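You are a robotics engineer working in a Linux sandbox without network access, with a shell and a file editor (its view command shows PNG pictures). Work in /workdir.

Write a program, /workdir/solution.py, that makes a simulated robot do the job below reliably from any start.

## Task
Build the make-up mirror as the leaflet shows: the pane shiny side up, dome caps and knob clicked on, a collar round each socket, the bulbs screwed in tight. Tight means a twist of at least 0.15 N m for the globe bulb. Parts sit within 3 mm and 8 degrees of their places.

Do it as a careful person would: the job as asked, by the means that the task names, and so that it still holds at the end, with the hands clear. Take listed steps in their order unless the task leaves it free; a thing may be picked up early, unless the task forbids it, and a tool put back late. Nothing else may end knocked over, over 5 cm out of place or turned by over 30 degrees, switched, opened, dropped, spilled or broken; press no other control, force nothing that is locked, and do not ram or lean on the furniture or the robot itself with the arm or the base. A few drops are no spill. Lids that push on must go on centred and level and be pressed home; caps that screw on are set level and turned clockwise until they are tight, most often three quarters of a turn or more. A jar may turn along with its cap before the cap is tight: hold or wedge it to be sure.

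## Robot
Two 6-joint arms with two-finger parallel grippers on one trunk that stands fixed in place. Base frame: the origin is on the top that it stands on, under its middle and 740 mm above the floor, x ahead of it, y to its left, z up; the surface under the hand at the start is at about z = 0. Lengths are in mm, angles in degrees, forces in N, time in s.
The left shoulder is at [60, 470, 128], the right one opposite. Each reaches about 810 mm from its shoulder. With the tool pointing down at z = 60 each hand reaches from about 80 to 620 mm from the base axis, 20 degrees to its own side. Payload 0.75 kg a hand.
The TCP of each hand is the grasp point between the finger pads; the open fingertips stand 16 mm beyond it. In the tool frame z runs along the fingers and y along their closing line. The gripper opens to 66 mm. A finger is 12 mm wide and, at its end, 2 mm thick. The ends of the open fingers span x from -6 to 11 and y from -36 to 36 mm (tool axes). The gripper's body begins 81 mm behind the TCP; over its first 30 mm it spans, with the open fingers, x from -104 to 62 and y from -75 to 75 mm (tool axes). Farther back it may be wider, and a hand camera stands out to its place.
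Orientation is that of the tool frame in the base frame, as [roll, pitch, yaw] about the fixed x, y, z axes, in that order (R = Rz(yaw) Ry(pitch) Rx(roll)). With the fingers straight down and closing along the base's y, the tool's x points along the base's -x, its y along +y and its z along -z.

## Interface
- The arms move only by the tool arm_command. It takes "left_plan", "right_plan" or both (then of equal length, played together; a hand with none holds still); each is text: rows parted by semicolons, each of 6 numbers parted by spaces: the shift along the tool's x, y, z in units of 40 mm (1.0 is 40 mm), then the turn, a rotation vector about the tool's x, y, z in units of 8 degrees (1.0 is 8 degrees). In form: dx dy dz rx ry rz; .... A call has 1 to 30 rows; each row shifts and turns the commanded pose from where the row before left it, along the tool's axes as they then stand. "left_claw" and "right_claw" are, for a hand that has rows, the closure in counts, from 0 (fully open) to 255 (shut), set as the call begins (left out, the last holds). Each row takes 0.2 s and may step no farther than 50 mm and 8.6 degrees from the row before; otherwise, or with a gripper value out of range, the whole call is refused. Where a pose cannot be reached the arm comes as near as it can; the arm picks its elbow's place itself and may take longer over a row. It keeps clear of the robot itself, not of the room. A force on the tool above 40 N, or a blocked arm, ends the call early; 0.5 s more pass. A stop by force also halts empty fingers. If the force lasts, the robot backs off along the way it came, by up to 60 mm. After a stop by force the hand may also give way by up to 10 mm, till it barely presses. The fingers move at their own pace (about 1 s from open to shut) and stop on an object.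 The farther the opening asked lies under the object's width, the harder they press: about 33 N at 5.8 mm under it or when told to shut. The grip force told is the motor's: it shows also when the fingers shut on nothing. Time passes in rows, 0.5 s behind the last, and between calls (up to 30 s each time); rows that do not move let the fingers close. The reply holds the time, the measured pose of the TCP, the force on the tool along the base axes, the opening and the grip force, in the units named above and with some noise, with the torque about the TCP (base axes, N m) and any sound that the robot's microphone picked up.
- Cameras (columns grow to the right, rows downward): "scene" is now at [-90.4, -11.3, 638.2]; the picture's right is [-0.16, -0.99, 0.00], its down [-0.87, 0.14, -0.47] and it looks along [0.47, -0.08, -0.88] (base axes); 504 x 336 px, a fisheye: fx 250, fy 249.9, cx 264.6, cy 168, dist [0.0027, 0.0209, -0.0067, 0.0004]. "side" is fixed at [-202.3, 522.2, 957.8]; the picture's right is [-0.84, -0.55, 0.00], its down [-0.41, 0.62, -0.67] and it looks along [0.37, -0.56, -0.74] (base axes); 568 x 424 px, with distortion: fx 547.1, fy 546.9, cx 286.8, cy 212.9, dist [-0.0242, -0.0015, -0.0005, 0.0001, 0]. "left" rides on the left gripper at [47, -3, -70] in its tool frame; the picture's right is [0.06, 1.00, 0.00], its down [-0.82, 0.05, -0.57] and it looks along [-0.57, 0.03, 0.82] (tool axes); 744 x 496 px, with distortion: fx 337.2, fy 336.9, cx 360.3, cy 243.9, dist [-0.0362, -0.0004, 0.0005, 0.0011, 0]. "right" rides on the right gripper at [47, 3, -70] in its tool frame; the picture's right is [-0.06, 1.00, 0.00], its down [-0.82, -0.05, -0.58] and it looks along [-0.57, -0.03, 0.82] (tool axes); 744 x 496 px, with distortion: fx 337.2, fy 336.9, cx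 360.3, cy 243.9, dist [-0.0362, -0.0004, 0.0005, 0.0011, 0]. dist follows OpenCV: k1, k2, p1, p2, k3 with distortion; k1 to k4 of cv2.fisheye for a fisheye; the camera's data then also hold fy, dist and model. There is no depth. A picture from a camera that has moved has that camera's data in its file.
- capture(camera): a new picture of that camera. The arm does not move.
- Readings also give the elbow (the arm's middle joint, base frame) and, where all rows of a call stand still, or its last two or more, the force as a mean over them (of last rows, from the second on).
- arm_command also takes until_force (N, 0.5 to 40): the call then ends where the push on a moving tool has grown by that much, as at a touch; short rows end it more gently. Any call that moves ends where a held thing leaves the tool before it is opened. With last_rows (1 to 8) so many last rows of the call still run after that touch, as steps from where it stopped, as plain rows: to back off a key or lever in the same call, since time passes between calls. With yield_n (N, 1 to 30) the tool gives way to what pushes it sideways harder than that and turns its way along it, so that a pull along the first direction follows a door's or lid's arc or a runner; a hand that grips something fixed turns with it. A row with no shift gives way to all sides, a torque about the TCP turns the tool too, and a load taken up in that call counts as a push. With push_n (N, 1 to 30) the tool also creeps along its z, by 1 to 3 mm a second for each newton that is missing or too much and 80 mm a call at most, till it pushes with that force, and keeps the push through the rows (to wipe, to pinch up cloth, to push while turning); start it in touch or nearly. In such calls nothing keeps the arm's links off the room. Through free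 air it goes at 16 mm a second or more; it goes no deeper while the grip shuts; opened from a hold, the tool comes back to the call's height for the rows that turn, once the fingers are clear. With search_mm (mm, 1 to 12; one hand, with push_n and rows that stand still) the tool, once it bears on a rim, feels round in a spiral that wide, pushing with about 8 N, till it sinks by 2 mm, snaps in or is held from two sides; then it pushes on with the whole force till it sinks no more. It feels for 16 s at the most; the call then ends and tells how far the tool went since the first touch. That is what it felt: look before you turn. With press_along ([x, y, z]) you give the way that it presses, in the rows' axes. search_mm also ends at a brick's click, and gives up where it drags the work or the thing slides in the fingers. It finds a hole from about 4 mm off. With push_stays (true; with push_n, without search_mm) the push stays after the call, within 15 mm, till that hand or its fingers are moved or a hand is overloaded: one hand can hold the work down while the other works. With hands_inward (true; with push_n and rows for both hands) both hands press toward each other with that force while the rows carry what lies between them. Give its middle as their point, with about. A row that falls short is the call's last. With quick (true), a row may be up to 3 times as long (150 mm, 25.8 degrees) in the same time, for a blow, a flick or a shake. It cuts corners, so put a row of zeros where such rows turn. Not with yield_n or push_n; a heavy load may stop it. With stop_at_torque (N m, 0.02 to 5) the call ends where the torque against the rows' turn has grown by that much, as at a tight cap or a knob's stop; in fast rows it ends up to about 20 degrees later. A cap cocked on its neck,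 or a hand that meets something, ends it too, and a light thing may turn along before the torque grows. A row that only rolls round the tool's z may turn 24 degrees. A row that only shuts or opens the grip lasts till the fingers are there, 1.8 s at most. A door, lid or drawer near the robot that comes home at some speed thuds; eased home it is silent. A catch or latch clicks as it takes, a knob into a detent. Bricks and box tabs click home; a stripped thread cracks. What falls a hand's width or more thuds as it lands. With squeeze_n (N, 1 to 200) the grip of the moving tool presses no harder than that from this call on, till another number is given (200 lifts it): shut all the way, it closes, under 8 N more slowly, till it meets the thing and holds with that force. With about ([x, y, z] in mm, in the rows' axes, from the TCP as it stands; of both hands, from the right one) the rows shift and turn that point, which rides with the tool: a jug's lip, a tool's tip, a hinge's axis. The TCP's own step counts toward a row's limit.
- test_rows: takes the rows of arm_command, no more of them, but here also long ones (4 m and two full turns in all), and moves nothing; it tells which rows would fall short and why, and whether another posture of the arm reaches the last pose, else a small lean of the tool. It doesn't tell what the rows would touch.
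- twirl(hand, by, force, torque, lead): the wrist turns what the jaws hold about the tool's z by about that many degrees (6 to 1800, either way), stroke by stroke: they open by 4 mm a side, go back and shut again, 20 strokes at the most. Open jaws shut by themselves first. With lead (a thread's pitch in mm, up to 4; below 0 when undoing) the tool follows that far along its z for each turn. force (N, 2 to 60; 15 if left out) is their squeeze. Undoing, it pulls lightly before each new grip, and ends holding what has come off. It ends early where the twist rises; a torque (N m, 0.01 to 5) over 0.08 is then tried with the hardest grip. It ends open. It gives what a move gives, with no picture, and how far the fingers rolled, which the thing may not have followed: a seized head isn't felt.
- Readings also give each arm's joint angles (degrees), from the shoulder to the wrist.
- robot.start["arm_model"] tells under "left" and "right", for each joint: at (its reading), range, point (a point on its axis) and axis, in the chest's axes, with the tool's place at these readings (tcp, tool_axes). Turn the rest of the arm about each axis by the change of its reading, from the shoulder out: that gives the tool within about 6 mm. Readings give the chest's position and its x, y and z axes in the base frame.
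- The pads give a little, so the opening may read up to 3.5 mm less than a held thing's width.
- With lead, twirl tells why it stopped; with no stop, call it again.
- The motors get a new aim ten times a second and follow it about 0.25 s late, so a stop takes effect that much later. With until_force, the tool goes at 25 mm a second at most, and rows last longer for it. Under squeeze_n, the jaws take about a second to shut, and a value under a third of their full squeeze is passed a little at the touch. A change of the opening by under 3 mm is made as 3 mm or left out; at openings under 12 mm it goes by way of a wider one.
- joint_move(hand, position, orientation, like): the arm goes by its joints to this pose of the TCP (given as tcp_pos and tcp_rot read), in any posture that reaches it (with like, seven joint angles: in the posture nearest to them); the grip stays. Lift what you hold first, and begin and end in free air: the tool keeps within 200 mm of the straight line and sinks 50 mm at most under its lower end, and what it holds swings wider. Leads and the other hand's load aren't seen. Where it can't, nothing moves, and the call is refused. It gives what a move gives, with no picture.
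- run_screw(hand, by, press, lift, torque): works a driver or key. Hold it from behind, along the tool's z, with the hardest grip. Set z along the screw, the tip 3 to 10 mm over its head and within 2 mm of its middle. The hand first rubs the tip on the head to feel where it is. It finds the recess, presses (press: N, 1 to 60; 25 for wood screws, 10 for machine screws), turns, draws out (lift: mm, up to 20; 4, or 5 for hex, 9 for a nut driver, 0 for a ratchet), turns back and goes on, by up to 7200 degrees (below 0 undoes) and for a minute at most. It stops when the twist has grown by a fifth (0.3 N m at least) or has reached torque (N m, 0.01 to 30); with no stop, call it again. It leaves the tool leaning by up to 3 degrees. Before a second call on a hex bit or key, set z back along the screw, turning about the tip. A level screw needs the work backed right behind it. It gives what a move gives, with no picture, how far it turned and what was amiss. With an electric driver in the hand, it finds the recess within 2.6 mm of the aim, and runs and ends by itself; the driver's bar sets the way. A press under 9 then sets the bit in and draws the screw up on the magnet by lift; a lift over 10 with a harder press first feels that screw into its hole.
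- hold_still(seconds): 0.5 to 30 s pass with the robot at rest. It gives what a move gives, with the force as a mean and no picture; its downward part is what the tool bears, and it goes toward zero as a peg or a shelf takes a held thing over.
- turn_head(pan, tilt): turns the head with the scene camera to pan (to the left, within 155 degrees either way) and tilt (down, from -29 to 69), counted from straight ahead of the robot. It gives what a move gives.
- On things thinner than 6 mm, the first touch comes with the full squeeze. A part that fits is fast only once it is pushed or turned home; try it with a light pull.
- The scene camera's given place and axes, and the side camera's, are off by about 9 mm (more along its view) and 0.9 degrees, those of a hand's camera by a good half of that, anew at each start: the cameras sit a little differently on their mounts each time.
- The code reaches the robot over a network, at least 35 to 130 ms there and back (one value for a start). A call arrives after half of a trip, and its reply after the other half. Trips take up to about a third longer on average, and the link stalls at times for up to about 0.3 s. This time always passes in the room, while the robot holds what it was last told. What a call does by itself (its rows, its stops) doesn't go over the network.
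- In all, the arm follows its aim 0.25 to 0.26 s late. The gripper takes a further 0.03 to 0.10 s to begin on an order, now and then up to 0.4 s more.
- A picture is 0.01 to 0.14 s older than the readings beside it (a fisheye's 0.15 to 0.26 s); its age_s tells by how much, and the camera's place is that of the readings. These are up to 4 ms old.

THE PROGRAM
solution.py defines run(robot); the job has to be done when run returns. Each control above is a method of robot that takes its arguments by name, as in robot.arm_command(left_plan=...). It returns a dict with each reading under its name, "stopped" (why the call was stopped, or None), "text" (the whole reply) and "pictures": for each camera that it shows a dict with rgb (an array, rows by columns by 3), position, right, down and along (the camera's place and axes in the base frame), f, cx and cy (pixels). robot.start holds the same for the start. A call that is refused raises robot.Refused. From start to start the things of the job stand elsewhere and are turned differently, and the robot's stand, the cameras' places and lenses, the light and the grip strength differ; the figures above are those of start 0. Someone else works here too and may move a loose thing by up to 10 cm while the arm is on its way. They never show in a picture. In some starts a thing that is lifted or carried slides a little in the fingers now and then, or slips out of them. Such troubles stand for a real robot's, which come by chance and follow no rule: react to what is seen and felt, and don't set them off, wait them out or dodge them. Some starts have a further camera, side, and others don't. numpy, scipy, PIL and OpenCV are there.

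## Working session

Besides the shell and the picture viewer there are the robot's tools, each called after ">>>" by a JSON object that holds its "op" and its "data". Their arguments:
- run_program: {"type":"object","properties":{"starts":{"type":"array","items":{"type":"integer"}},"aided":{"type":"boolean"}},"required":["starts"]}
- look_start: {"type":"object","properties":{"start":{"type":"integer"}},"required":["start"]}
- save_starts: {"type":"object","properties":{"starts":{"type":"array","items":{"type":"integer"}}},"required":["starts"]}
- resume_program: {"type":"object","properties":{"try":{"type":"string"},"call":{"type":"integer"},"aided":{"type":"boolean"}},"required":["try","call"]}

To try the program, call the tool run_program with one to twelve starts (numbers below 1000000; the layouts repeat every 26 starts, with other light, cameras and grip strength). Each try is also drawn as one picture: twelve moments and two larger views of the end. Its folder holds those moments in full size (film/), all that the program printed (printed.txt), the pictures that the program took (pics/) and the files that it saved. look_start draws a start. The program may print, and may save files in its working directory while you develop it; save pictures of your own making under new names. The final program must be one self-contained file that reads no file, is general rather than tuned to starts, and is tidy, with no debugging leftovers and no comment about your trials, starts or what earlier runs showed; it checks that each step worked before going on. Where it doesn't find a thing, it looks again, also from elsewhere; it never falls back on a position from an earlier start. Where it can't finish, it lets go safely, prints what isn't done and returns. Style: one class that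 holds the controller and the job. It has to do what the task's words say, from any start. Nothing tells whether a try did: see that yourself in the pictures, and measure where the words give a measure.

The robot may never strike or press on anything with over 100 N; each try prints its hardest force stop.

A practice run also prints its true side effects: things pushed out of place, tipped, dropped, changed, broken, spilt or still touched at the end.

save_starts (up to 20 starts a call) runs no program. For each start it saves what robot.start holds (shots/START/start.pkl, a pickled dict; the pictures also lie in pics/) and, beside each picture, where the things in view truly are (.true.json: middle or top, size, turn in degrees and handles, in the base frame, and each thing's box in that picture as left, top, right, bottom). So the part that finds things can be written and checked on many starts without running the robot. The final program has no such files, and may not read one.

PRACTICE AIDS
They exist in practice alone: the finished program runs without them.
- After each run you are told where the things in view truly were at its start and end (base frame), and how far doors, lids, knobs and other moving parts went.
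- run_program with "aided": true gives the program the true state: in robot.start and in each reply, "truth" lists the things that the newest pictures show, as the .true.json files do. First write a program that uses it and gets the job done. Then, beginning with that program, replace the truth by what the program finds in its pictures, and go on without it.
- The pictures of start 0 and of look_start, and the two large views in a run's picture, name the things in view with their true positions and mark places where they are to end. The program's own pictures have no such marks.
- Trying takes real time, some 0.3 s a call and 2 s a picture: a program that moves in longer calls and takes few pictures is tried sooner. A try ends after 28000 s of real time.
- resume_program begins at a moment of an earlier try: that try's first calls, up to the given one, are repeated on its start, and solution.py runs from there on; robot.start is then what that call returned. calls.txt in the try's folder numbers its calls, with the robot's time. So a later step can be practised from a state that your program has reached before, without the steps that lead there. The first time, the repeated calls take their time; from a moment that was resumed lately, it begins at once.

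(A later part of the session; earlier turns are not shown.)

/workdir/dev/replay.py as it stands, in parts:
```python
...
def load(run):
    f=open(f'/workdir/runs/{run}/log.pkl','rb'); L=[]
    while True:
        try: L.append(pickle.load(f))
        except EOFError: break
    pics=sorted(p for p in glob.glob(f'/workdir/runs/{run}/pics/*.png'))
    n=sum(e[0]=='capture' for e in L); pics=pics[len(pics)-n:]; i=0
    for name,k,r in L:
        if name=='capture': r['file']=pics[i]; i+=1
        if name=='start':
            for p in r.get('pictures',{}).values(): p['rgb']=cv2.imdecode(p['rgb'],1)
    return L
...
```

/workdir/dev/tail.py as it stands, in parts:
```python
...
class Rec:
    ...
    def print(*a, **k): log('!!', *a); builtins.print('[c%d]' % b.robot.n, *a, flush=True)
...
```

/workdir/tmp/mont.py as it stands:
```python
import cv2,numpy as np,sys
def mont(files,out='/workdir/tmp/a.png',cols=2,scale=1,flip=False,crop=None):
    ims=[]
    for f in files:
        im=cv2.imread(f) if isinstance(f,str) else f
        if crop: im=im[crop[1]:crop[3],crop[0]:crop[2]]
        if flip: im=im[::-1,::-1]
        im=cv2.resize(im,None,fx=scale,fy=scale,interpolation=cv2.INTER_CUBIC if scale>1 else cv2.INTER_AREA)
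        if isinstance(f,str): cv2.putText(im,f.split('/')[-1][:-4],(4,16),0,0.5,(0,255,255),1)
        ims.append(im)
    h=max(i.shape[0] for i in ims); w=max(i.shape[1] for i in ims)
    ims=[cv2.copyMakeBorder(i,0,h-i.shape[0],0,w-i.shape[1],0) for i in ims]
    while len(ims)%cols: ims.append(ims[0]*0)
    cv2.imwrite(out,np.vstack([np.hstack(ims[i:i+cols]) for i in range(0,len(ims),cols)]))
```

```bash
cd /workdir; grep -v '^\[[0-9]* c[0-9]*\] \(settle\|measure_frame\|measure_grip\)' runs/016_start6/trace.txt | sed -n '/step3/,$p' | cut -c1-170 | sed 's/the right tool went since the first touch//; s/stopped in row//' | head -150
```

```text
[344 c201] checkpoint step3
[344 c201] plan collar right at [ 266. -177.   -0.] lean 0 tilt 0 cost 1.4 
[359 c208] pick True w 33.8
[361 c210] track n 77 share 0.88 z 72.9 lean 0.4
[370 c216] press 3  [ 1.08 -0.12 32.66] F [1.2  1.99 4.6 ] w 33.8 
[373 c219] track n 83 share 0.75 z 32.0 lean 0.6
[373 c219] inspect DONE collar 5
[373 c219] plan collar right at [ 231. -273.   -0.] lean 0 tilt 0 cost 1.5 
[382 c225] pick True w 34.9
[384 c227] track n 72 share 0.82 z 73.5 lean 0.5
[391 c231] press 3  [ 0.22  0.43 49.44] F [-0.48 -1.12  7.41] w 34.9 
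[399 c232] press 4 {'search_mm': 4} [ 1.54  0.69 35.11] F [-0.23  0.18  7.49] w 34.9 : [1.4, -0.3, -14.4]  5 (right
[402 c235] track n 68 share 0.62 z 30.7 lean 1.6
[402 c235] inspect DONE collar 4
[402 c235] plan collar right at [ 280. -446.   -1.] lean 0 tilt 0 cost 2.3 
[412 c241] pick True w 34.9
[415 c243] track n 74 share 0.83 z 69.6 lean 0.5
[427 c251] press 3  [ 0.43 -0.02 31.43] F [1.06 1.15 4.95] w 34.9 
[430 c254] track n 85 share 0.77 z 31.3 lean 0.1
[430 c254] inspect DONE collar 3
[430 c254] plan collar right at [ 169. -315.   -1.] lean 0 tilt 32 cost 5.8 
[440 c260] pick True w 34.3
[446 c262] track n 82 share 0.75 z 74.0 lean 0.3
[459 c270] press 3  [ 1.57  0.91 50.38] F [3.14 6.65 6.96] w 34.2 
[467 c271] press 4 {'search_mm': 4} [ 0.55  2.15 32.43] F [-0.28 -1.25  7.1 ] w 34.2 : [-1.2, 0.9, -18.0]  5 (right
[469 c274] track n 100 share 0.86 z 31.1 lean 1.9
[469 c274] inspect DONE collar 2
[469 c274] plan collar right at [  90. -109.   -0.] lean 0 tilt 40 cost 8.4 
[486 c281] pick True w 34.7
[491 c283] track n 54 share 0.68 z 80.9 lean 1.5
[493 c285] track n 49 share 0.63 z 59.3 lean 0.6
[502 c291] press 3  [ 1.53  1.78 39.76] F [ 7.59 16.02  1.84] w 34.7 
[505 c294] track n 66 share 0.65 z 32.6 lean 2.9
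[505 c294] inspect DONE collar 1
[505 c294] plan collar right at [  98. -339.   -0.] lean 0 tilt 32 cost 14.6 relay [150. 120.   0.]
[516 c300] pick True w 34.0
[521 c302] track n 81 share 0.74 z 42.0 lean 0.8
[524 c304] press 1.5  [-119.    -58.79   -0.35] F [1.49 2.07 4.19] w 34.0 
[527 c307] plan collar left at [150. 119.  -2.] lean 0 tilt 16 cost 4.4 
[542 c314] pick True w 34.9
[545 c316] track n 90 share 0.93 z 71.9 lean 1.1
[557 c324] press 3  [ 0.14  0.   49.1 ] F [-11.22   7.74   6.44] w 34.9 
[566 c325] press 4 {'search_mm': 4} [-1.03 -0.87 31.73] F [-2.18  1.81  6.94] w 34.9 the left tool went since the first touch: [-1.4, -0.8, -17.8]  5 (left 
[569 c328] track n 92 share 0.72 z 31.4 lean 6.2
[569 c328] inspect DONE collar 0
[569 c328] checkpoint step4
[569 c328] plan bulb right at [ 531. -481.   21.] lean 72 tilt 27 cost 3.0 
[583 c335] pick True w 43.2
[589 c337] track n 85 share 0.79 z 125.9 lean 0.3
[600 c345] press 3  [  0.43   0.16 102.27] F [1.56 3.15 5.72] w 43.2 
[603 c348] track n 57 share 0.98 z 100.2 lean 1.3
[603 c348] inspect DONE bulb 2
[603 c348] screwing_stance left seat 2 cost 3.8 -160..160
[612 c351] measure_globe [ 0.08 -0.07 99.81] h 100.1
[614 c353] measure_globe [ 0.14  0.12 99.91] h 100.0
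[627 c357] roll 160 None tz 0.04
[631 c359] roll -159 None tz 0.11
[642 c362] roll 160 None tz 0.03
[646 c364] roll -159 None tz 0.07
[655 c367] roll 160 None tz 0.10
[659 c369] roll -159 None tz 0.05
[664 c372] roll -35  12 (left hand): the torque grew by  tz -0.29
[671 c378] tighten True -30.1 [-0.08, -0.2, 0.35]
[674 c381] measure_globe [ 0.18 -0.18 91.61] h 91.4
[676 c382] plan bulb right at [ 321. -312.   23.] lean 79 tilt 36 cost 3.6 
[689 c389] pick True w 43.2
[693 c391] track n 76 share 0.78 z 128.3 lean 1.1
[698 c394] press 3  [  1.41   0.43 104.65] F [0.84 1.78 5.84] w 43.2 
[701 c397] track n 66 share 0.92 z 100.2 lean 2.0
[701 c397] inspect DONE bulb 4
[701 c397] screwing_stance right seat 4 cost 3.5 -160..160
[708 c399] measure_globe [ 0.45 -0.02 99.97] h 100.0
[709 c401] measure_globe [ 0.16 -0.12 99.56] h 99.6
[726 c407] roll 159 None tz 0.04
[731 c409] roll -159 None tz -0.01
[740 c412] roll 159 None tz 0.01
[744 c414] roll -160 None tz 0.01
[756 c417] roll 159 None tz 0.07
[761 c419] roll -159 None tz 0.05
[768 c422] roll -26  12 (right hand): the torque grew by tz -0.28
[772 c426] tighten True -23.6 [0.19, -0.24, 0.35]
[775 c429] measure_globe [ 0.19  0.04 91.39] h 91.6
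[777 c430] plan bulb right at [ 641. -319.   22.] lean 71 tilt 27 cost 5.5 
[791 c437] pick True w 43.2
[800 c440] track n 71 share 0.69 z 131.5 lean 0.9
[811 c448] press 3  [ 1.82  0.66 99.62] F [1.55 3.99 5.23] w 43.2 
[814 c451] track n 67 share 0.96 z 99.9 lean 2.1
[814 c451] inspect DONE bulb 1
[814 c451] screwing_stance left seat 1 cost 3.7 -160..160
[823 c454] measure_globe [ 0.21  0.09 99.68] h 99.6
[825 c456] measure_globe [ 0.27 -0.01 99.91] h 99.6
[837 c460] roll 160 None tz 0.04
[841 c462] roll -159 None tz -0.04
[851 c465] roll 159 None tz 0.02
[855 c467] roll -159 None tz 0.00
[865 c470] roll 159 None tz -0.03
[870 c472] roll -160 None tz -0.07
[877 c475] roll -35  12 (left hand): the torque grew by  tz -0.40
[880 c478] tighten True -35.2 [0.11, 0.32, 0.33]
[883 c481] measure_globe [ 0.38 -0.11 91.45] h 91.0
[885 c482] plan bulb right at [ 474. -398.   21.] lean 69 tilt 27 cost 6.8 
[899 c489] !! the right arm was stopped:  4 (right hand): the force on the tool passed its limit at 40 N (the readings are from after the stop); the command
[901 c490] search bulb(339,-201,20|72) bulb(102,-227,21|70) bulb(474,-398,23|70)
[901 c490] plan bulb right at [ 474. -398.   23.] lean 70 tilt 36 cost 6.4 
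[908 c496] !! the right arm was stopped:  2 (right hand): the force on the tool passed its limit at 40 N (the readings are from after the stop); the command
[910 c497] search bulb(339,-201,20|72) bulb(102,-227,21|70) bulb(474,-399,23|71)
[910 c497] plan bulb right at [ 474. -399.   23.] lean 71 tilt 27 cost 7.6 
[917 c503] !! the right arm was stopped:  2 (right hand): the force on the tool passed its limit at 40 N (the readings are from after the stop); the command
[919 c504] search bulb(339,-201,20|72) bulb(102,-227,21|70) bulb(473,-401,23|70)
[919 c504] plan bulb right at [ 473. -401.   23.] lean 70 tilt 27 cost 6.5 
[927 c510] !! the right arm was stopped:  4 (right hand): the force on the tool passed its limit at 40 N (the readings are from after the stop); the command
[928 c511] search bulb(339,-201,20|72) bulb(102,-227,21|70) bulb(472,-404,23|70)
[928 c511] plan bulb right at [ 472. -404.   23.] lean 70 tilt 27 cost 6.4 
[936 c517] !! the right arm was stopped:  3 (right hand): the force on the tool passed its limit at 40 N (the readings are from after the stop); the command
[937 c518] search bulb(339,-201,20|72) bulb(102,-227,21|70) bulb(471,-406,23|70)
[937 c518] plan bulb right at [ 471. -406.   23.] lean 70 tilt 27 cost 5.5 
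[945 c524] !! the right arm was stopped:  3 (right hand): the force on the tool passed its limit at 40 N (the readings are from after the stop); the command
[946 c525] search bulb(339,-201,20|72) bulb(102,-227,21|70) bulb(469,-409,23|70)
[946 c525] plan bulb right at [ 469. -409.   23.] lean 70 tilt 27 cost 5.0 
[954 c531] !! the right arm was stopped:  3 (right hand): the force on the tool passed its limit at 47 N (the readings are from after the stop); the command
[955 c532] search bulb(339,-201,20|72) bulb(102,-227,21|70) bulb(469,-411,23|70)
[955 c532] plan bulb right at [ 469. -411.   23.] lean 70 tilt 36 cost 5.0 
[968 c541] !! the right arm stays 14 mm off its goal
[969 c542] search bulb(339,-201,20|72) bulb(102,-227,21|70) bulb(468,-413,23|71)
[969 c542] plan bulb right at [ 468. -413.   23.] lean 71 tilt 36 cost 6.0 
[976 c548] !! the right arm was stopped:  3 (right hand): the force on the tool passed its limit at 40 N (the readings are from after the stop); the command
[978 c549] search bulb(339,-201,20|72) bulb(102,-227,21|70) bulb(469,-419,22|71)
[978 c549] plan bulb right at [ 469. -419.   22.] lean 71 tilt 27 cost 5.8 
[985 c555] !! the right arm was stopped:  4 (right hand): the force on the tool passed its limit at 41 N (the readings are from after the stop); the command
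[987 c556] search bulb(339,-201,20|72) bulb(102,-227,21|70) bulb(468,-421,23|70)
[987 c556] plan bulb right at [ 468. -421.   23.] lean 70 tilt 36 cost 5.5 
[996 c562] pick True w 43.2
[1001 c564] track n 76 share 0.77 z 127.9 lean 1.3
[1007 c568] press 3  [  1.89   0.17 104.2 ] F [1.35 1.94 6.2 ] w 43.2 stops so far: 9, the hardest at 47 N
[1009 c571] track n 65 share 0.97 z 101.3 lean 1.9
[1009 c571] inspect DONE bulb 5
[1009 c571] screwing_stance right seat 5 cost 3.4 -160..160
[1015 c573] measure_globe [  0.23   0.15 100.2 ] h 100.2
[1017 c575] measure_globe [  0.33   0.34 100.32] h 100.3
[1033 c581] roll 159 None tz 0.10
[1037 c583] roll -159 None tz -0.06
[1048 c586] roll 160 None tz 0.06
[1053 c588] roll -160 None tz 0.04
[1063 c591] roll 159 None tz 0.10
[1068 c593] roll -159 None tz 0.06
[1074 c596] roll 16  16 (right hand): the torque grew by tz -0.28
[1079 c600] tighten True 18.6 [0.02, -0.07, 0.3]
[1082 c603] measure_globe [ 0.38  0.26 91.58] h 91.2
[1083 c604] plan bulb right at [ 102. -227.   21.] lean 70 tilt 27 cost 23.2 relay [150.    0.   22.5]
[1095 c610] pick True w 43.2
```

```bash
cd /workdir; grep -v '^\[[0-9]* c[0-9]*\] \(settle\|measure_grip\|roll\)' runs/016_start6/trace.txt | sed -n '/c610/,$p' | cut -c1-170 | head -40; ls runs/016_start6/film | head -20; cd dev; cat > q2.py <<'E'
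from h import *
import glob
L=load('016_start6')
ims=[]
for n in (484,485,486,487):
    if L[n][0]=='capture': ims.append(cv2.imread(L[n][2]['file'])); print(n)
for i,e in enumerate(L[:12]):
    if e[0]=='capture' and e[1]['camera']=='scene': ims.append(cv2.resize(cv2.imread(e[2]['file']),(744,496)))
cv2.imwrite('/workdir/tmp/a.png',np.hstack(ims))
import pickle
class U(pickle.Unpickler):
    def persistent_load(s,i): return i
d=U(open('/workdir/runs/016_start6/step4.ck','rb')).load(); print(d['rack'],d['leaflet'])
E
python q2.py
```

```text
[1095 c610] pick True w 43.2
[1097 c612] track n 73 share 0.75 z 64.1 lean 77.0
[1100 c614] press 1.5  [-121.24   82.71   23.15] F [0.38 1.15 4.89] w 43.2 stops so far: 9, the hardest at 47 N
[1103 c617] plan bulb left at [148.  -2.  24.] lean 70 tilt 54 cost 18.5 relay [ 90.  100.   22.5]
[1114 c620] pick False w 66.0
[1114 c620] plan bulb right at [150.  -3.  24.] lean 74 tilt 27 cost 22.2 relay [150.    0.   22.5]
[1124 c623] pick False w 65.3
[1124 c623] plan bulb left at [148.  -2.  24.] lean 69 tilt 54 cost 17.4 relay [ 90.  100.   22.5]
[1134 c626] pick False w 66.0
[1134 c626] plan bulb left at [150.  -3.  23.] lean 74 tilt 36 cost 8.6 
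[1142 c629] pick False w 66.0
[1142 c629] plan bulb left at [151.  -3.  23.] lean 71 tilt 54 cost 16.6 relay [ 90.  100.   22.5]
[1157 c636] pick True w 43.2
[1163 c638] track n 40 share 0.83 z 64.4 lean 80.4
[1166 c640] press 1.5  [-179.83  -78.12   24.92] F [-2.61  8.54  4.58] w 43.2 stops so far: 9, the hardest at 47 N
[1168 c643] plan bulb left at [ 92. 101.  23.] lean 74 tilt 36 cost 5.5 
[1175 c645] pick False w 65.3
[1175 c645] plan bulb left at [ 90. 100.  23.] lean 72 tilt 36 cost 3.4 
[1183 c651] pick True w 43.2
[1188 c653] track n 78 share 0.82 z 127.1 lean 0.4
[1188 c653] measure_frame [353.1   45.11   0.26] -90.00
[1199 c661] press 3  [  0.49   0.38 107.21] F [-2.32  1.5   7.96] w 43.2 stops so far: 9, the hardest at 47 N
[1207 c662] press 4 {'search_mm': 4} [ -2.99   0.29 100.12] F [-0.36 -0.06  7.63] w 43.2 the left tool went since the first touch: [-3.3, -0.1, -7.3] stops so far: 9, the
[1210 c665] !! the frame is not where it was
[1343 c737] search bulb(338,-201,22|72)
[1478 c809] search bulb(338,-201,22|72)
[1478 c809] !! no way is found to take a bulb and fit it
[1610 c880] search bulb(338,-201,22|72)
[1744 c951] search bulb(338,-201,22|72)
[1744 c951] !! no way is found to take a bulb and fit it
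[1876 c1022] search bulb(338,-201,22|72)
[2010 c1093] search bulb(338,-201,22|72)
[2010 c1093] !! no way is found to take a bulb and fit it
[2141 c1164] search bulb(338,-201,22|72)
[2275 c1235] search bulb(338,-201,22|72)
[2275 c1235] !! no way is found to take a bulb and fit it
00_0s.png
01_49s.png
02_104s.png
03_216s.png
04_342s.png
05_532s.png
06_740s.png
07_917s.png
08_1134s.png
09_1555s.png
10_1919s.png
11_2278s.png
485
[[   1.   -0.    0.  428.]
 [   0.    1.    0. -264.]
 [   0.    0.    1.    0.]
 [   0.    0.    0.    1.]] [[  1.  -0.   0. 561.]
 [  0.   1.   0. -36.]
 [  0.   0.   1.   0.]
 [  0.   0.   0.   1.]]
```

View /workdir/tmp/a.png

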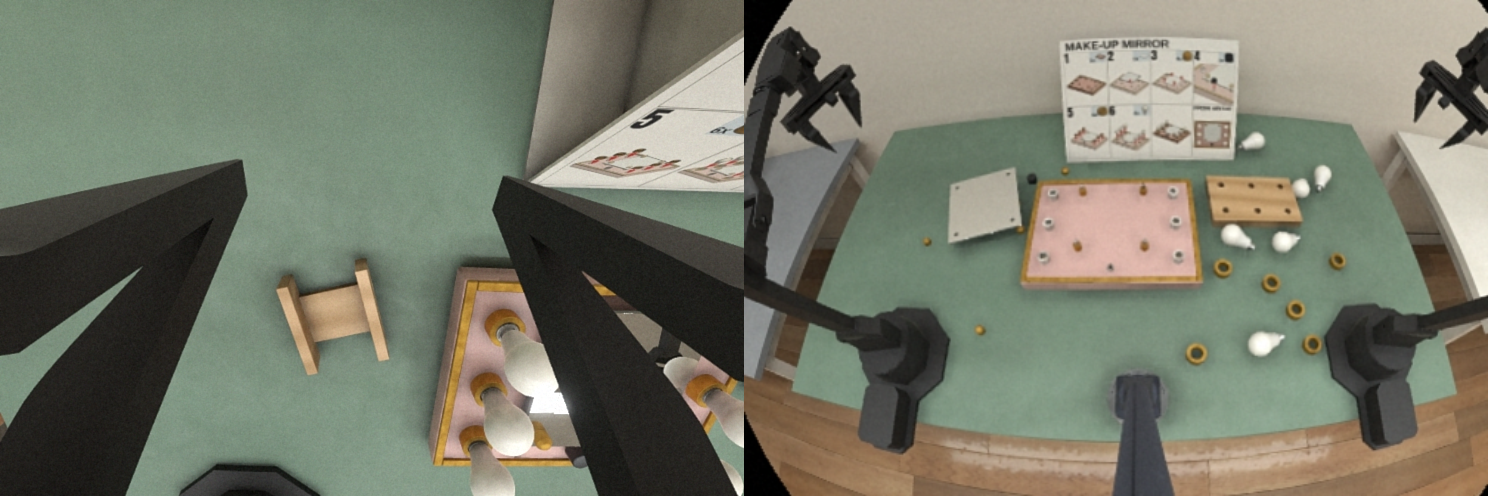

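```bash
cd /workdir; ls runs/016_start6/pics | sed -n '1,6p;$p'; ls runs/016_start6/pics/*.png | wc -l; F='s/the \(right\|left\) tool went since the first touch//; s/stopped in row//'; grep -v '^\[[0-9]* c[0-9]*\] \(settle\|roll\|search\)' runs/016_start0/trace.txt | sed -n '/step3/,/c597/p' | sed "$F" | cut -c1-130 | head -120
```

```text
000_left.json
000_left.png
000_right.json
000_right.png
000_scene.json
000_scene.png
998_left.png
393
[416 c236] checkpoint step3
[416 c236] plan collar right at [ 278. -419.   -1.] lean 0 tilt 0 cost 1.7 
[426 c242] pick True w 34.5
[429 c244] track n 77 share 0.87 z 71.7 lean 0.2
[429 c244] measure_grip [ 4.69  0.02 16.61] [ 0. -0. -1.]
[429 c244] measure_frame [ 330.03 -126.82    0.03] -88.49
[442 c252] press 3  [-0.09  0.94 49.73] F [-0.37 -1.17  7.15] w 34.5 
[454 c253] press 4 {'search_mm': 4} [-0.23 -3.29 31.95] F [1.21 0.94 7.55] w 34.2 : [-0.2, -4.0, -17.8]  5 (right hand): it sank a
[456 c256] measure_frame [ 330.28 -126.98   -0.01] -88.46
[456 c256] track n 62 share 0.56 z 30.7 lean 3.2
[456 c256] inspect DONE collar 5
[456 c256] plan collar right at [ 447. -646.   -0.] lean 0 tilt 0 cost 1.8 
[468 c262] pick True w 34.0
[472 c264] track n 74 share 0.82 z 73.4 lean 0.5
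[472 c264] measure_grip [ 5.32 -0.06 16.79] [-0.01  0.   -1.  ]
[472 c264] measure_frame [ 331.79 -127.87    0.33] -88.43
[484 c272] press 3  [ 0.08 -0.36 49.84] F [-1.89 -1.52  6.84] w 34.0 
[493 c273] press 4 {'search_mm': 4} [-1.77 -1.68 31.72] F [1.2  0.76 6.66] w 34.0 : [-2.1, -1.4, -17.9]  5 (right hand): it sank a
[496 c276] measure_frame [ 331.89 -128.03    0.62] -88.38
[496 c276] track n 59 share 0.53 z 31.7 lean 2.3
[496 c276] inspect DONE collar 3
[496 c276] plan collar right at [ 186. -609.   -0.] lean 0 tilt 0 cost 2.5 
[508 c282] pick True w 34.0
[511 c284] track n 72 share 0.81 z 72.5 lean 0.8
[511 c284] measure_grip [ 2.78 -0.   18.22] [ 0.    0.01 -1.  ]
[511 c284] measure_frame [ 331.82 -128.41    0.38] -88.45
[524 c292] press 3  [ 3.02  1.84 49.58] F [-6.73 -4.48  6.31] w 34.0 
[537 c293] press 4 {'search_mm': 4} [ 6.43 -7.7  49.72] F [-0.75 -0.61  8.09] w 34.0 : [3.0, -9.5, 0.0]
[537 c293] !! the collar does not enter its seat
[540 c296] track n 74 share 0.82 z 71.3 lean 1.3
[540 c296] measure_grip [ 2.94 -0.03 18.21] [-0.02  0.01 -1.  ]
[540 c296] measure_frame [ 331.82 -127.9     0.23] -88.46
[553 c304] press 3  [ 0.97  0.19 49.39] F [ 0.3  -1.13  7.39] w 34.0 
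[562 c305] press 4 {'search_mm': 4} [-3.07 -8.65 49.15] F [1.97 0.61 8.24] w 34.0 : [-4.1, -8.7, -0.2]
[562 c305] !! the collar does not enter its seat
[566 c308] track n 80 share 0.89 z 70.2 lean 0.3
[566 c308] measure_grip [ 3.13  0.01 17.91] [-0.02  0.01 -1.  ]
[566 c308] measure_frame [ 331.69 -127.8     0.31] -88.47
[571 c311] press 3  [ 0.78  0.67 49.71] F [2.32 1.   7.3 ] w 34.0 
[580 c312] press 4 {'search_mm': 4} [-1.59 -0.98 31.84] F [2.98 1.69 7.14] w 34.0 : [-2.2, -1.7, -17.9]  5 (right hand): it sank a
[583 c315] measure_frame [ 331.77 -127.98    0.13] -88.47
[583 c315] track n 84 share 0.76 z 31.5 lean 0.2
[583 c315] inspect DONE collar 4
[583 c315] plan collar right at [  68. -232.   -0.] lean 0 tilt 24 cost 4.6 
[593 c321] pick True w 34.0
[597 c323] track n 73 share 0.88 z 70.9 lean 0.9
[597 c323] measure_grip [ 7.32 -0.02 19.67] [-0.39 -0.   -0.92]
[597 c323] measure_frame [ 331.9  -128.15    0.15] -88.43
[609 c331] press 3  [ 1.25  1.18 49.49] F [-0.44 -1.04  6.65] w 34.0 
[616 c332] press 4 {'search_mm': 4} [-0.18  1.89 31.63] F [-0.08 -1.4   6.81] w 34.0 : [-1.0, 0.8, -17.8]  5 (right hand): it sank
[619 c335] measure_frame [ 331.72 -128.17    0.34] -88.54
[619 c335] track n 87 share 0.81 z 31.7 lean 0.2
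[619 c335] inspect DONE collar 2
[619 c335] plan collar right at [ 663. -394.   -1.] lean 0 tilt 16 cost 3.8 
[634 c342] pick True w 34.0
[640 c344] track n 82 share 0.87 z 71.3 lean 0.9
[640 c344] measure_grip [ 1.73 -0.01 17.91] [ 0.27 -0.   -0.96]
[640 c344] measure_frame [ 330.69 -128.54   -0.02] -88.48
[650 c350] press 3  [ 0.34  1.28 50.  ] F [2.29 2.24 6.85] w 34.0 
[660 c351] press 4 {'search_mm': 4} [-0.11 -1.27 32.36] F [1.27 1.95 7.05] w 34.0 : [-0.3, -2.8, -17.9]  5 (right hand): it sank a
[663 c354] measure_frame [ 331.46 -128.1     0.02] -88.17
[663 c354] track n 71 share 0.61 z 30.8 lean 4.3
[663 c354] !! the collar is not home in its seat
[665 c355] plan collar right at [406.   2.  31.] lean 4 tilt 8 cost 2.3 
[666 c357] !! the collar is no longer where it was
[941 c497] plan collar right at [ 196. -414.   -1.] lean 0 tilt 32 cost 5.9 
[953 c504] pick True w 34.8
[958 c506] track n 67 share 0.66 z 72.1 lean 0.5
[958 c506] measure_grip [ 0.36 -0.05 18.75] [ 0.53 -0.   -0.85]
[958 c506] measure_frame [ 330.88 -128.65    0.05] -88.31
[971 c514] press 3  [ 0.7   1.19 50.09] F [ 0.3  -0.86  6.81] w 34.8 
[986 c515] press 4 {'search_mm': 4} [ 1.49 -0.09 48.06] F [0.29 1.4  7.46] w 34.8 : [0.8, -1.7, -2.5]  5 (right hand): it sank and
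[986 c515] !! the collar does not enter its seat
[990 c518] track n 61 share 0.54 z 70.3 lean 5.4
[990 c518] measure_grip [ 0.95 -0.24 20.21] [ 0.45 -0.01 -0.89]
[990 c518] measure_frame [ 330.89 -128.95    0.08] -88.31
[992 c520] track n 65 share 0.67 z 66.7 lean 9.5
[992 c520] measure_grip [-0.07  0.04 18.04] [ 0.59 -0.01 -0.8 ]
[992 c520] measure_frame [ 330.86 -129.02    0.13] -88.29
[1005 c528] press 3  [ 0.39  1.62 51.05] F [-0.27 -0.93  6.51] w 34.8 
[1018 c529] press 4 {'search_mm': 4} [ 0.44 -1.07 47.98] F [0.51 0.9  7.45] w 34.8 : [0.3, -2.9, -2.9]  5 (right hand): it sank an
[1018 c529] !! the collar does not enter its seat
[1021 c532] track n 68 share 0.69 z 69.8 lean 1.8
[1021 c532] measure_grip [-0.13  0.05 18.26] [ 0.62 -0.02 -0.79]
[1021 c532] measure_frame [ 330.71 -128.37    0.2 ] -88.31
[1029 c536] press 3  [ 1.07  0.07 48.26] F [3.06 1.26 6.99] w 34.8 
[1046 c537] press 4 {'search_mm': 4} [-0.61 -1.04 47.75] F [4.68 2.85 7.68] w 34.8 : [-3.2, -1.2, -0.5]
[1046 c537] !! the collar does not enter its seat
[1057 c541] track n 76 share 0.78 z 74.8 lean 2.2
[1057 c541] measure_grip [-0.04  0.15 17.1 ] [ 0.64 -0.01 -0.77]
[1057 c541] measure_frame [ 330.39 -128.24    0.41] -88.48
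[1070 c549] press 3  [-0.53  0.26 51.  ] F [1.9  5.88 6.98] w 34.8 
[1079 c550] press 4 {'search_mm': 4} [-1.09 -2.42 49.38] F [0.44 2.36 7.54] w 34.8 : [-0.9, -2.9, -1.7]  5 (right hand): it sank a
[1079 c550] !! the collar does not enter its seat
[1082 c553] track n 68 share 0.70 z 70.8 lean 0.4
[1082 c553] measure_grip [-0.08  0.04 17.2 ] [ 0.64 -0.   -0.77]
[1082 c553] measure_frame [ 330.12 -127.98    0.46] -88.50
[1095 c561] press 3  [-0.41 -0.47 50.66] F [1.8  5.85 7.13] w 34.8 
[1110 c562] press 4 {'search_mm': 4} [-0.12 -1.34 48.6 ] F [0.12 0.43 7.68] w 34.8 : [0.1, -0.5, -2.2]  5 (right hand): it sank an
[1110 c562] !! the collar does not enter its seat
[1114 c565] track n 63 share 0.65 z 70.1 lean 0.9
[1114 c565] measure_grip [-0.51  0.02 18.6 ] [ 0.65  0.   -0.76]
[1114 c565] measure_frame [ 330.4  -128.25    0.2 ] -88.52
[1125 c572] press 3  [ 0.21 -0.22 49.5 ] F [0.09 4.6  7.01] w 34.8 
[1133 c573] press 4 {'search_mm': 4} [-0.21 -2.75 48.28] F [0.66 4.   7.51] w 34.8 : [-0.7, -2.9, -1.2]  5 (right hand): it sank a
[1133 c573] !! the collar does not enter its seat
[1136 c576] track n 63 share 0.65 z 71.8 lean 0.7
[1136 c576] measure_grip [-0.4  -0.01 18.08] [ 0.66  0.01 -0.75]
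[1136 c576] measure_frame [ 330.52 -127.98    0.01] -88.52
[1149 c584] press 3  [ 0.17  0.25 49.41] F [-0.84  1.69  6.98] w 34.8 
[1161 c585] press 4 {'search_mm': 4} [-0.35 -1.13 47.78] F [0.89 3.57 7.81] w 34.8 : [-0.6, -1.6, -2.1]  5 (right hand): it sank a
[1161 c585] !! the collar does not enter its seat
[1164 c588] track n 67 share 0.69 z 68.5 lean 2.5
[1164 c588] measure_grip [-0.88 -0.02 18.65] [ 0.69  0.   -0.72]
[1164 c588] measure_frame [ 330.29 -127.99    0.45] -88.50
[1173 c593] press 3  [ 0.27  1.89 49.29] F [1.15 3.68 6.43] w 34.8 
[1190 c594] press 4 {'search_mm': 4} [ 0.32 -2.7  47.66] F [-0.4   2.12  7.77] w 34.8 : [-0.1, -5.4, -1.8]
[1193 c597] measure_frame [ 330.34 -127.87    0.3 ] -88.54
```

```bash
cd /workdir; sed -i "s#pics=sorted(p for p in glob.glob(f'/workdir/runs/{run}/pics/\*.png'))#pics=sorted(glob.glob(f'/workdir/runs/{run}/pics/*.png'),key=lambda p:int(p.split('/')[-1].split('_')[0]))#" dev/replay.py; cat > dev/tr.sh <<'E'
#!/bin/bash
# tr.sh run from to [exclude]
X=${4:-settle\\|roll\\|search}
awk -v a=$2 -v b=$3 '{split($2,c,"[c\\]]"); if (c[2]+0>=a && c[2]+0<=b) print}' /workdir/runs/$1/trace.txt | grep -v "^\[[0-9]* c[0-9]*\] \($X\)" | sed 's/the \(right\|left\) tool went since the first touch//; s/stopped in row//; s/  */ /g; s/^\[[0-9]* /[/' | cut -c1-${W:-125}
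E
chmod +x dev/tr.sh; dev/tr.sh 016_start17 125 240;  dev/tr.sh 016_start17 370 392; echo; dev/tr.sh 016_start0 2640 2810 'settle\|roll\|search\|measure_frame'
```

```text
[c125] press 1 [-0.23 0.47 52.48] F [ 7.2 -6.63 5.6 ] w 16.6 
[c128] measure_frame [338.66 17.99 -0.05] -89.47
[c128] track n 45 share 0.70 z 55.1 lean 2.9
[c128] inspect DONE dome cap 1
[c128] plan dome cap left at [158. 132. -0.] lean 0 tilt 8 cost 2.3 
[c134] pick True w 16.6
[c136] track n 34 share 0.92 z 85.6 lean 1.9
[c136] measure_grip [ 3.55 -0.06 18.12] [ 0.11 -0. -0.99]
[c136] measure_frame [338.93 17.33 0.26] -89.49
[c139] press 3 [ 0.14 -0.07 61.08] F [ 8.05 -16.57 5.51] w 16.6 
[c140] press 4 {'search_mm': 4} [-0.6 -0.52 54.46] F [-3.21 5.79 8.85] w 16.6 : [-0.4, -0.1, -6.8] 5 (left hand): it sank and
[c141] press 18 [-0.47 -0.95 52.63] F [ 0.79 -0.98 17.78] w 16.6 
[c142] press 28 [-0.43 -1.1 52.57] F [-2.66 7.52 30.15] w 16.6 
[c143] press 1 [-0.54 -0.88 52.73] F [-7.63 17.03 8.81] w 16.4 
[c146] measure_frame [339.03 17.27 0.27] -89.51
[c146] track n 52 share 0.81 z 56.9 lean 3.0
[c146] !! the dome cap is not home in its seat
[c147] plan dome cap right at [287. -51. 57.] lean 3 tilt 0 cost 1.6 
[c155] pick True w 16.6
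[c157] track n 36 share 0.97 z 81.8 lean 1.7
[c157] measure_grip [ 3.5 0.13 19.68] [-0.03 -0.02 -1. ]
[c157] measure_frame [339.03 19.45 0.32] -89.36
[c165] press 3 [ 0.68 1.11 61.97] F [2.45 3.71 7.78] w 16.6 
[c166] press 4 {'search_mm': 4} [ 0.37 -1.52 53.1 ] F [0.64 1.47 8. ] w 16.6 : [-0.2, -3.0, -9.2] heard: snap 5 (right hand):
[c167] press 1 [ 0.47 -1.52 53.1 ] F [ 0.07 -0.07 3.2 ] w 16.6 
[c170] measure_frame [339.02 19.26 0.43] -89.34
[c170] track n 44 share 0.69 z 53.8 lean 1.0
[c170] inspect DONE dome cap 2
[c170] plan dome cap right at [126. 9. -0.] lean 0 tilt 24 cost 3.8 
[c176] pick True w 16.8
[c178] track n 36 share 0.90 z 86.4 lean 0.8
[c178] measure_grip [ 8.08 0. 18.12] [-0.4 -0. -0.92]
[c178] measure_frame [339.3 17.51 0.07] -89.38
[c186] press 3 [ 0.38 -0.11 53.03] F [-2.44 -3.3 7.07] w 16.8 
[c187] press 18 [ 0.72 1.31 50.25] F [-5.43 -7.87 18.93] w 16.6 heard: snap
[c188] press 1 [ 0.65 1.3 50.47] F [-6.97 -7.36 3.83] w 16.6 
[c191] measure_frame [339.38 17.48 0.05] -89.38
[c191] track n 54 share 0.84 z 53.2 lean 0.8
[c191] inspect DONE dome cap 3
[c191] checkpoint step2
[c191] plan knob left at [185. 462. -0.] lean 0 tilt 32 cost 5.7 
[c198] pick True w 22.8
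[c200] track n 41 share 1.00 z 67.8 lean 0.9
[c200] measure_grip [-1.66 0.04 19.94] [ 0.52 -0. -0.86]
[c200] measure_frame [339.14 18.04 0.53] -89.50
[c205] press 3 [-1.02 -0.64 35.61] F [ 1.97 -3.26 4.57] w 22.8 
[c206] press 18 [-1.28 -0.2 33.84] F [ 2.85 -0.43 18.41] w 22.8 heard: snap
[c207] press 1 [-1.36 -0.13 33.92] F [-5.2 8.94 6.72] w 22.8 
[c210] measure_frame [339.13 17.84 0.63] -89.51
[c210] track n 60 share 0.94 z 34.2 lean 0.3
[c210] inspect DONE knob 0
[c210] checkpoint step3
[c210] plan collar right at [ 433. -502. -0.] lean 0 tilt 0 cost 1.5 
[c217] pick True w 34.0
[c219] track n 74 share 0.81 z 71.2 lean 0.5
[c219] measure_grip [ 4.46 0.06 17.64] [-0. -0. -1.]
[c219] measure_frame [339.62 18.2 0.04] -89.50
[c222] press 3 [ 0.21 0.33 49.05] F [0.88 1.21 7.85] w 34.0 
[c223] press 4 {'search_mm': 4} [ 0.97 2.65 43.76] F [-2.87 -4.06 8.42] w 33.8 : [0.8, 2.3, -5.8] 5 (right hand): it sank and
[c226] measure_frame [339.46 18.25 0.31] -89.44
[c226] track n 36 share 0.33 z 44.3 lean 6.5
[c226] !! the collar is not home in its seat
[c375] pick True w 34.8
[c377] track n 70 share 0.76 z 73.2 lean 1.5
[c377] measure_grip [ 2.96 -0.04 19.21] [ 0.02 -0. -1. ]
[c377] measure_frame [338.77 17.41 0.12] -89.49
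[c385] press 3 [ 1.02 0.31 46.86] F [1.91 1.71 7.27] w 34.8 
[c388] measure_frame [338.77 17.29 0.2 ] -89.45
[c388] track n 90 share 0.82 z 48.1 lean 1.2
[c388] !! the collar is not home in its seat

[c2643] pick True w 43.0
[c2645] track n 82 share 0.78 z 130.2 lean 2.2
[c2645] measure_grip [ 3.98 -0.05 6.19] [-0.69 -0.01 -0.72]
[c2649] press 3 [ 0.64 0.76 107.41] F [1.06 2.06 7.78] w 43.0 
[c2650] press 4 {'search_mm': 4} [ 1.47 -5.17 101.48] F [-0.64 -0.11 7.26] w 43.0 : [0.7, -5.7, -6.1] 5 (right hand): it sank
[c2653] !! the frame is not where it was
[c2793] plan bulb right at [ 281. -672. 24.] lean 72 tilt 18 cost 9.1 
[c2802] pick True w 43.2
[c2804] track n 43 share 0.41 z 143.9 lean 8.3
[c2804] !! the bulb is not seen well in the fingers
[c2807] track n 46 share 0.41 z 144.3 lean 1.7
[c2807] !! the bulb is not seen well in the fingers
[c2810] track n 44 share 0.45 z 144.3 lean 13.6
[c2810] !! the bulb is not seen well in the fingers
```

```bash
cd /workdir/dev; cat > pics.py <<'E'
"""pics.py run:call[:x0,y0,x1,y1] ... -> tmp/a.png (nearest capture at or before call)"""
from h import *
ims=[];C={}
for a in sys.argv[1:]:
    p=a.split(':'); L=C.setdefault(p[0],load(p[0]) if p[0] not in C else None); n=int(p[1])
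    while L[n][0]!='capture': n-=1
    im=cv2.imread(L[n][2]['file'])
    if len(p)>2:
        x0,y0,x1,y1=map(int,p[2].split(',')); im=im[y0:y1,x0:x1]; z=min(744/im.shape[1],496/im.shape[0]); im=cv2.resize(im,None,fx=z,fy=z,interpolation=cv2.INTER_CUBIC)
    im=cv2.copyMakeBorder(im[:496,:744],0,max(496-im.shape[0],0),0,max(744-im.shape[1],0),0); cv2.putText(im,'%s c%d'%(p[0],n),(5,20),0,.6,(0,255,255),2); ims.append(im)
if len(ims)%2 and len(ims)>1: ims.append(ims[0]*0)
cv2.imwrite('/workdir/tmp/a.png',np.vstack([np.hstack(ims[i:i+2]) for i in range(0,len(ims),2)]))
E
python pics.py 016_start17:226 016_start0:2804 016_start6:665 016_start17:734 016_start0:2653 016_start24:201
```

```text
(no output)
```

View /workdir/tmp/a.png

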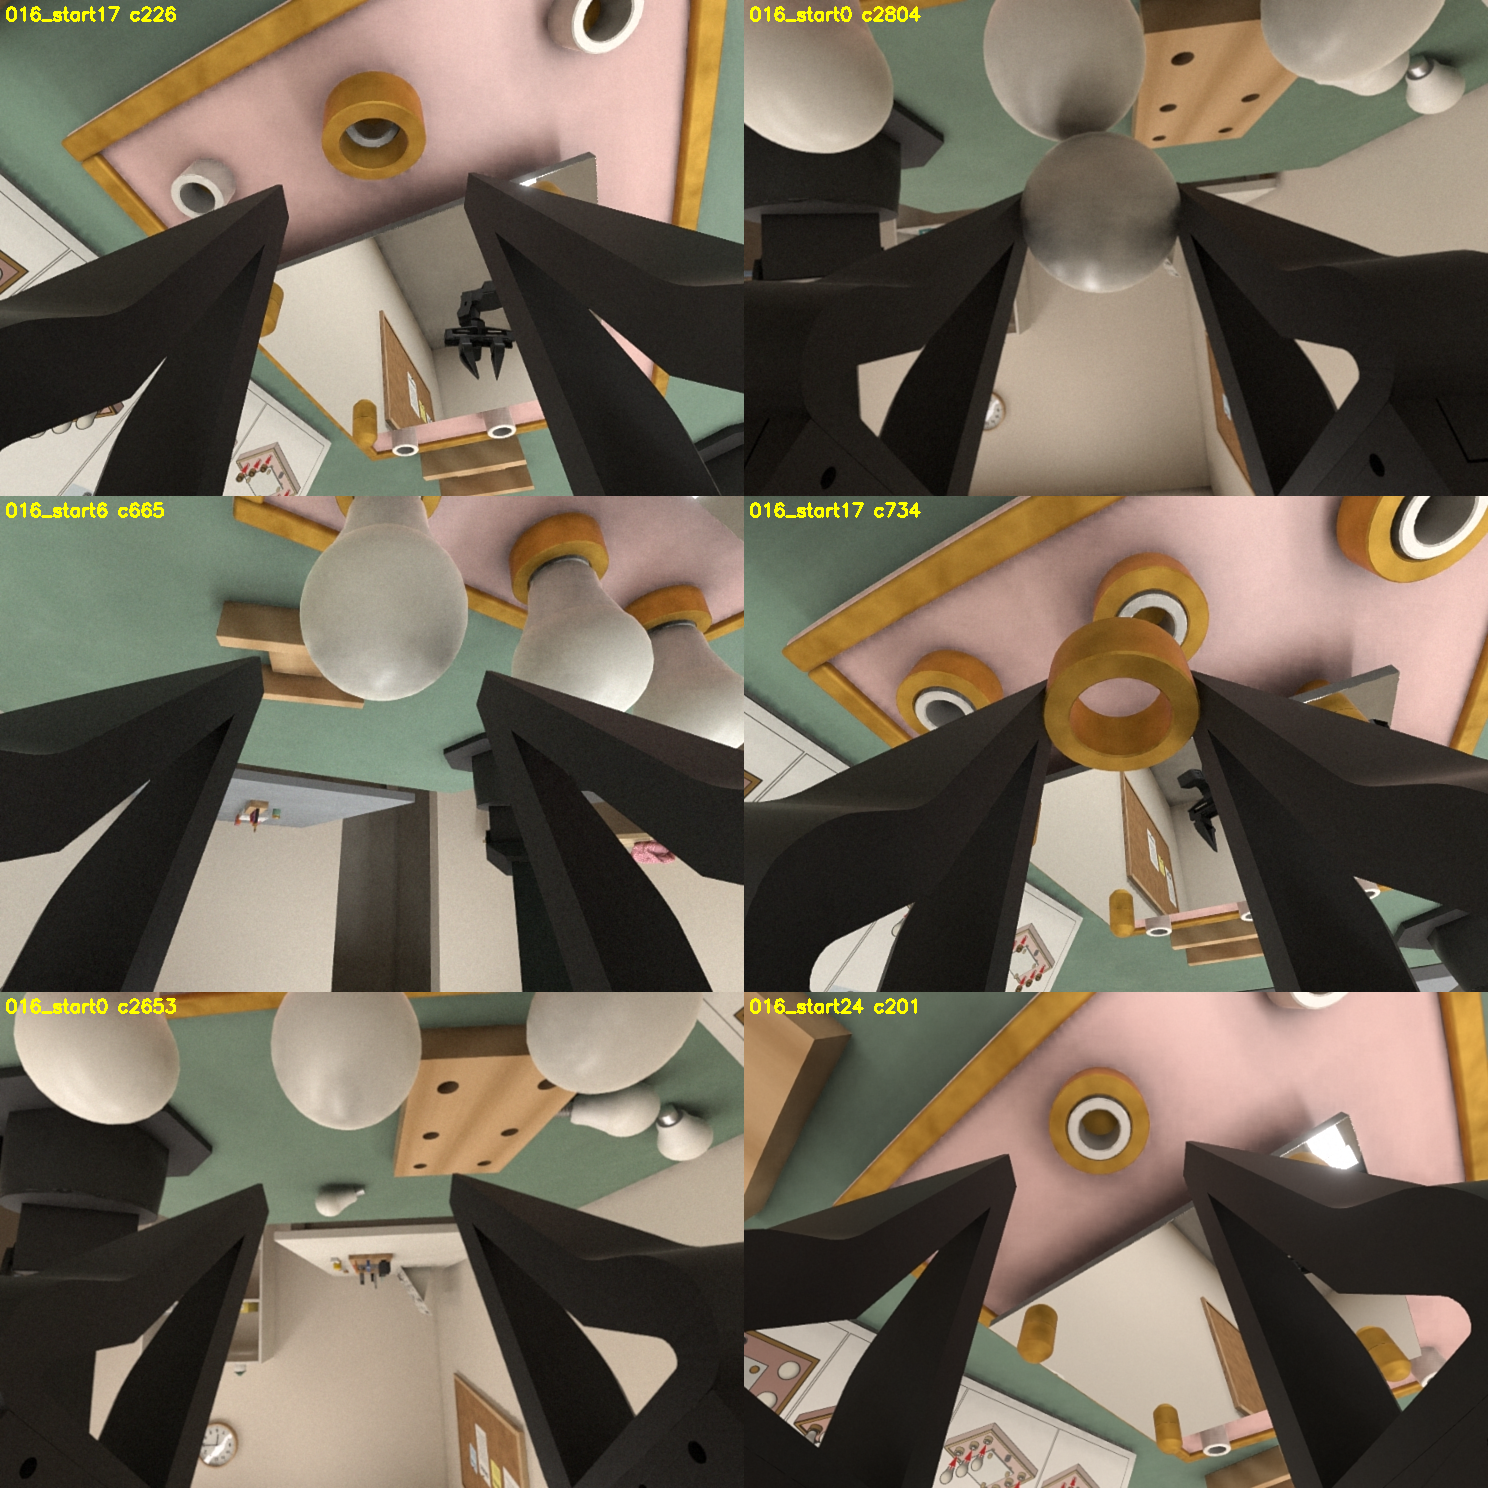

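```bash
cd /workdir/dev; W=200 ./tr.sh 016_start0 2793 2804 'xx'; python pics.py 016_start0:2797 016_start0:2645 016_start6:337 016_start6:653; python - <<'E'
from h import *
L=load('016_start0')
for n in range(2794,2805):
    r=L[n][2]; print(n,L[n][0],r.get('right_tcp_pos'),r.get('right_tcp_rot'),r.get('right_force'),r.get('right_gripper_width'),r.get('heard'),r.get('stopped'), r.get('right_joint angles'))
E
```

```text
[c2793] search bulb(281,-672,24|72) bulb(566,-432,21|73) bulb(672,-494,23|96)
[c2793] plan bulb right at [ 281. -672. 24.] lean 72 tilt 18 cost 9.1 
[c2798] settle [-0.97 -0.4 0.35]
[c2800] settle [0.08 0.41 0.09]
[c2802] pick True w 43.2
[c2804] track n 43 share 0.41 z 143.9 lean 8.3
[c2804] !! the bulb is not seen well in the fingers
2794 arm_command [350.1, -532.8, 337.5] [-175.0, 1.2, -114.8] [-0.2, 0.4, -0.4] 66.0 None None [-12.3, -11.8, 0.0, 81.8, 0.1, 104.8, -77.5]
2795 arm_command [264.2, -676.4, 81.7] [178.8, -19.4, 13.5] [0.3, -1.6, 4.3] 66.0 None None [-57.5, -10.0, 0.0, 133.0, 23.1, 51.6, 95.5]
2796 arm_command [253.3, -679.1, 71.7] [-177.9, -19.5, 0.9] [0.7, -1.9, 3.2] 66.0 None None [-59.7, -9.9, 0.0, 135.3, 24.1, 49.2, 103.9]
2797 capture None None None None None None None
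2798 arm_command [263.0, -675.9, 49.0] [-178.2, -19.7, 1.4] [0.2, -0.2, 5.0] 66.0 None None [-57.6, -6.4, 0.0, 137.1, 26.4, 43.5, 102.3]
2799 arm_command [270.8, -674.3, 28.6] [-177.9, -19.5, 1.9] [0.6, -1.3, 4.6] 66.0 None None [-56.0, -2.4, 0.0, 137.7, 28.5, 39.4, 100.4]
2800 arm_command [269.9, -674.8, 29.6] [-178.1, -19.4, 1.2] [5.6, -6.2, -5.6] 66.0 None None [-56.0, -2.7, 0.0, 137.9, 28.2, 39.1, 101.3]
2801 arm_command [269.5, -674.9, 30.1] [-178.1, -19.5, 0.8] [1.5, -1.4, 0.0] 43.2 None None [-56.0, -2.9, 0.0, 138.0, 28.2, 39.0, 101.7]
2802 arm_command [270.5, -674.7, 85.2] [-177.9, -19.6, 1.4] [1.8, -0.3, -7.7] 43.2 None None [-56.1, -10.5, 0.0, 132.9, 23.0, 50.9, 108.5]
2803 arm_command [328.2, -269.0, 149.4] [178.0, 50.8, 85.7] [-6.8, -10.7, 21.8] 43.2 None None [52.5, 22.2, 0.0, 88.8, -29.0, 111.1, 145.8]
2804 capture None None None None None None None
```

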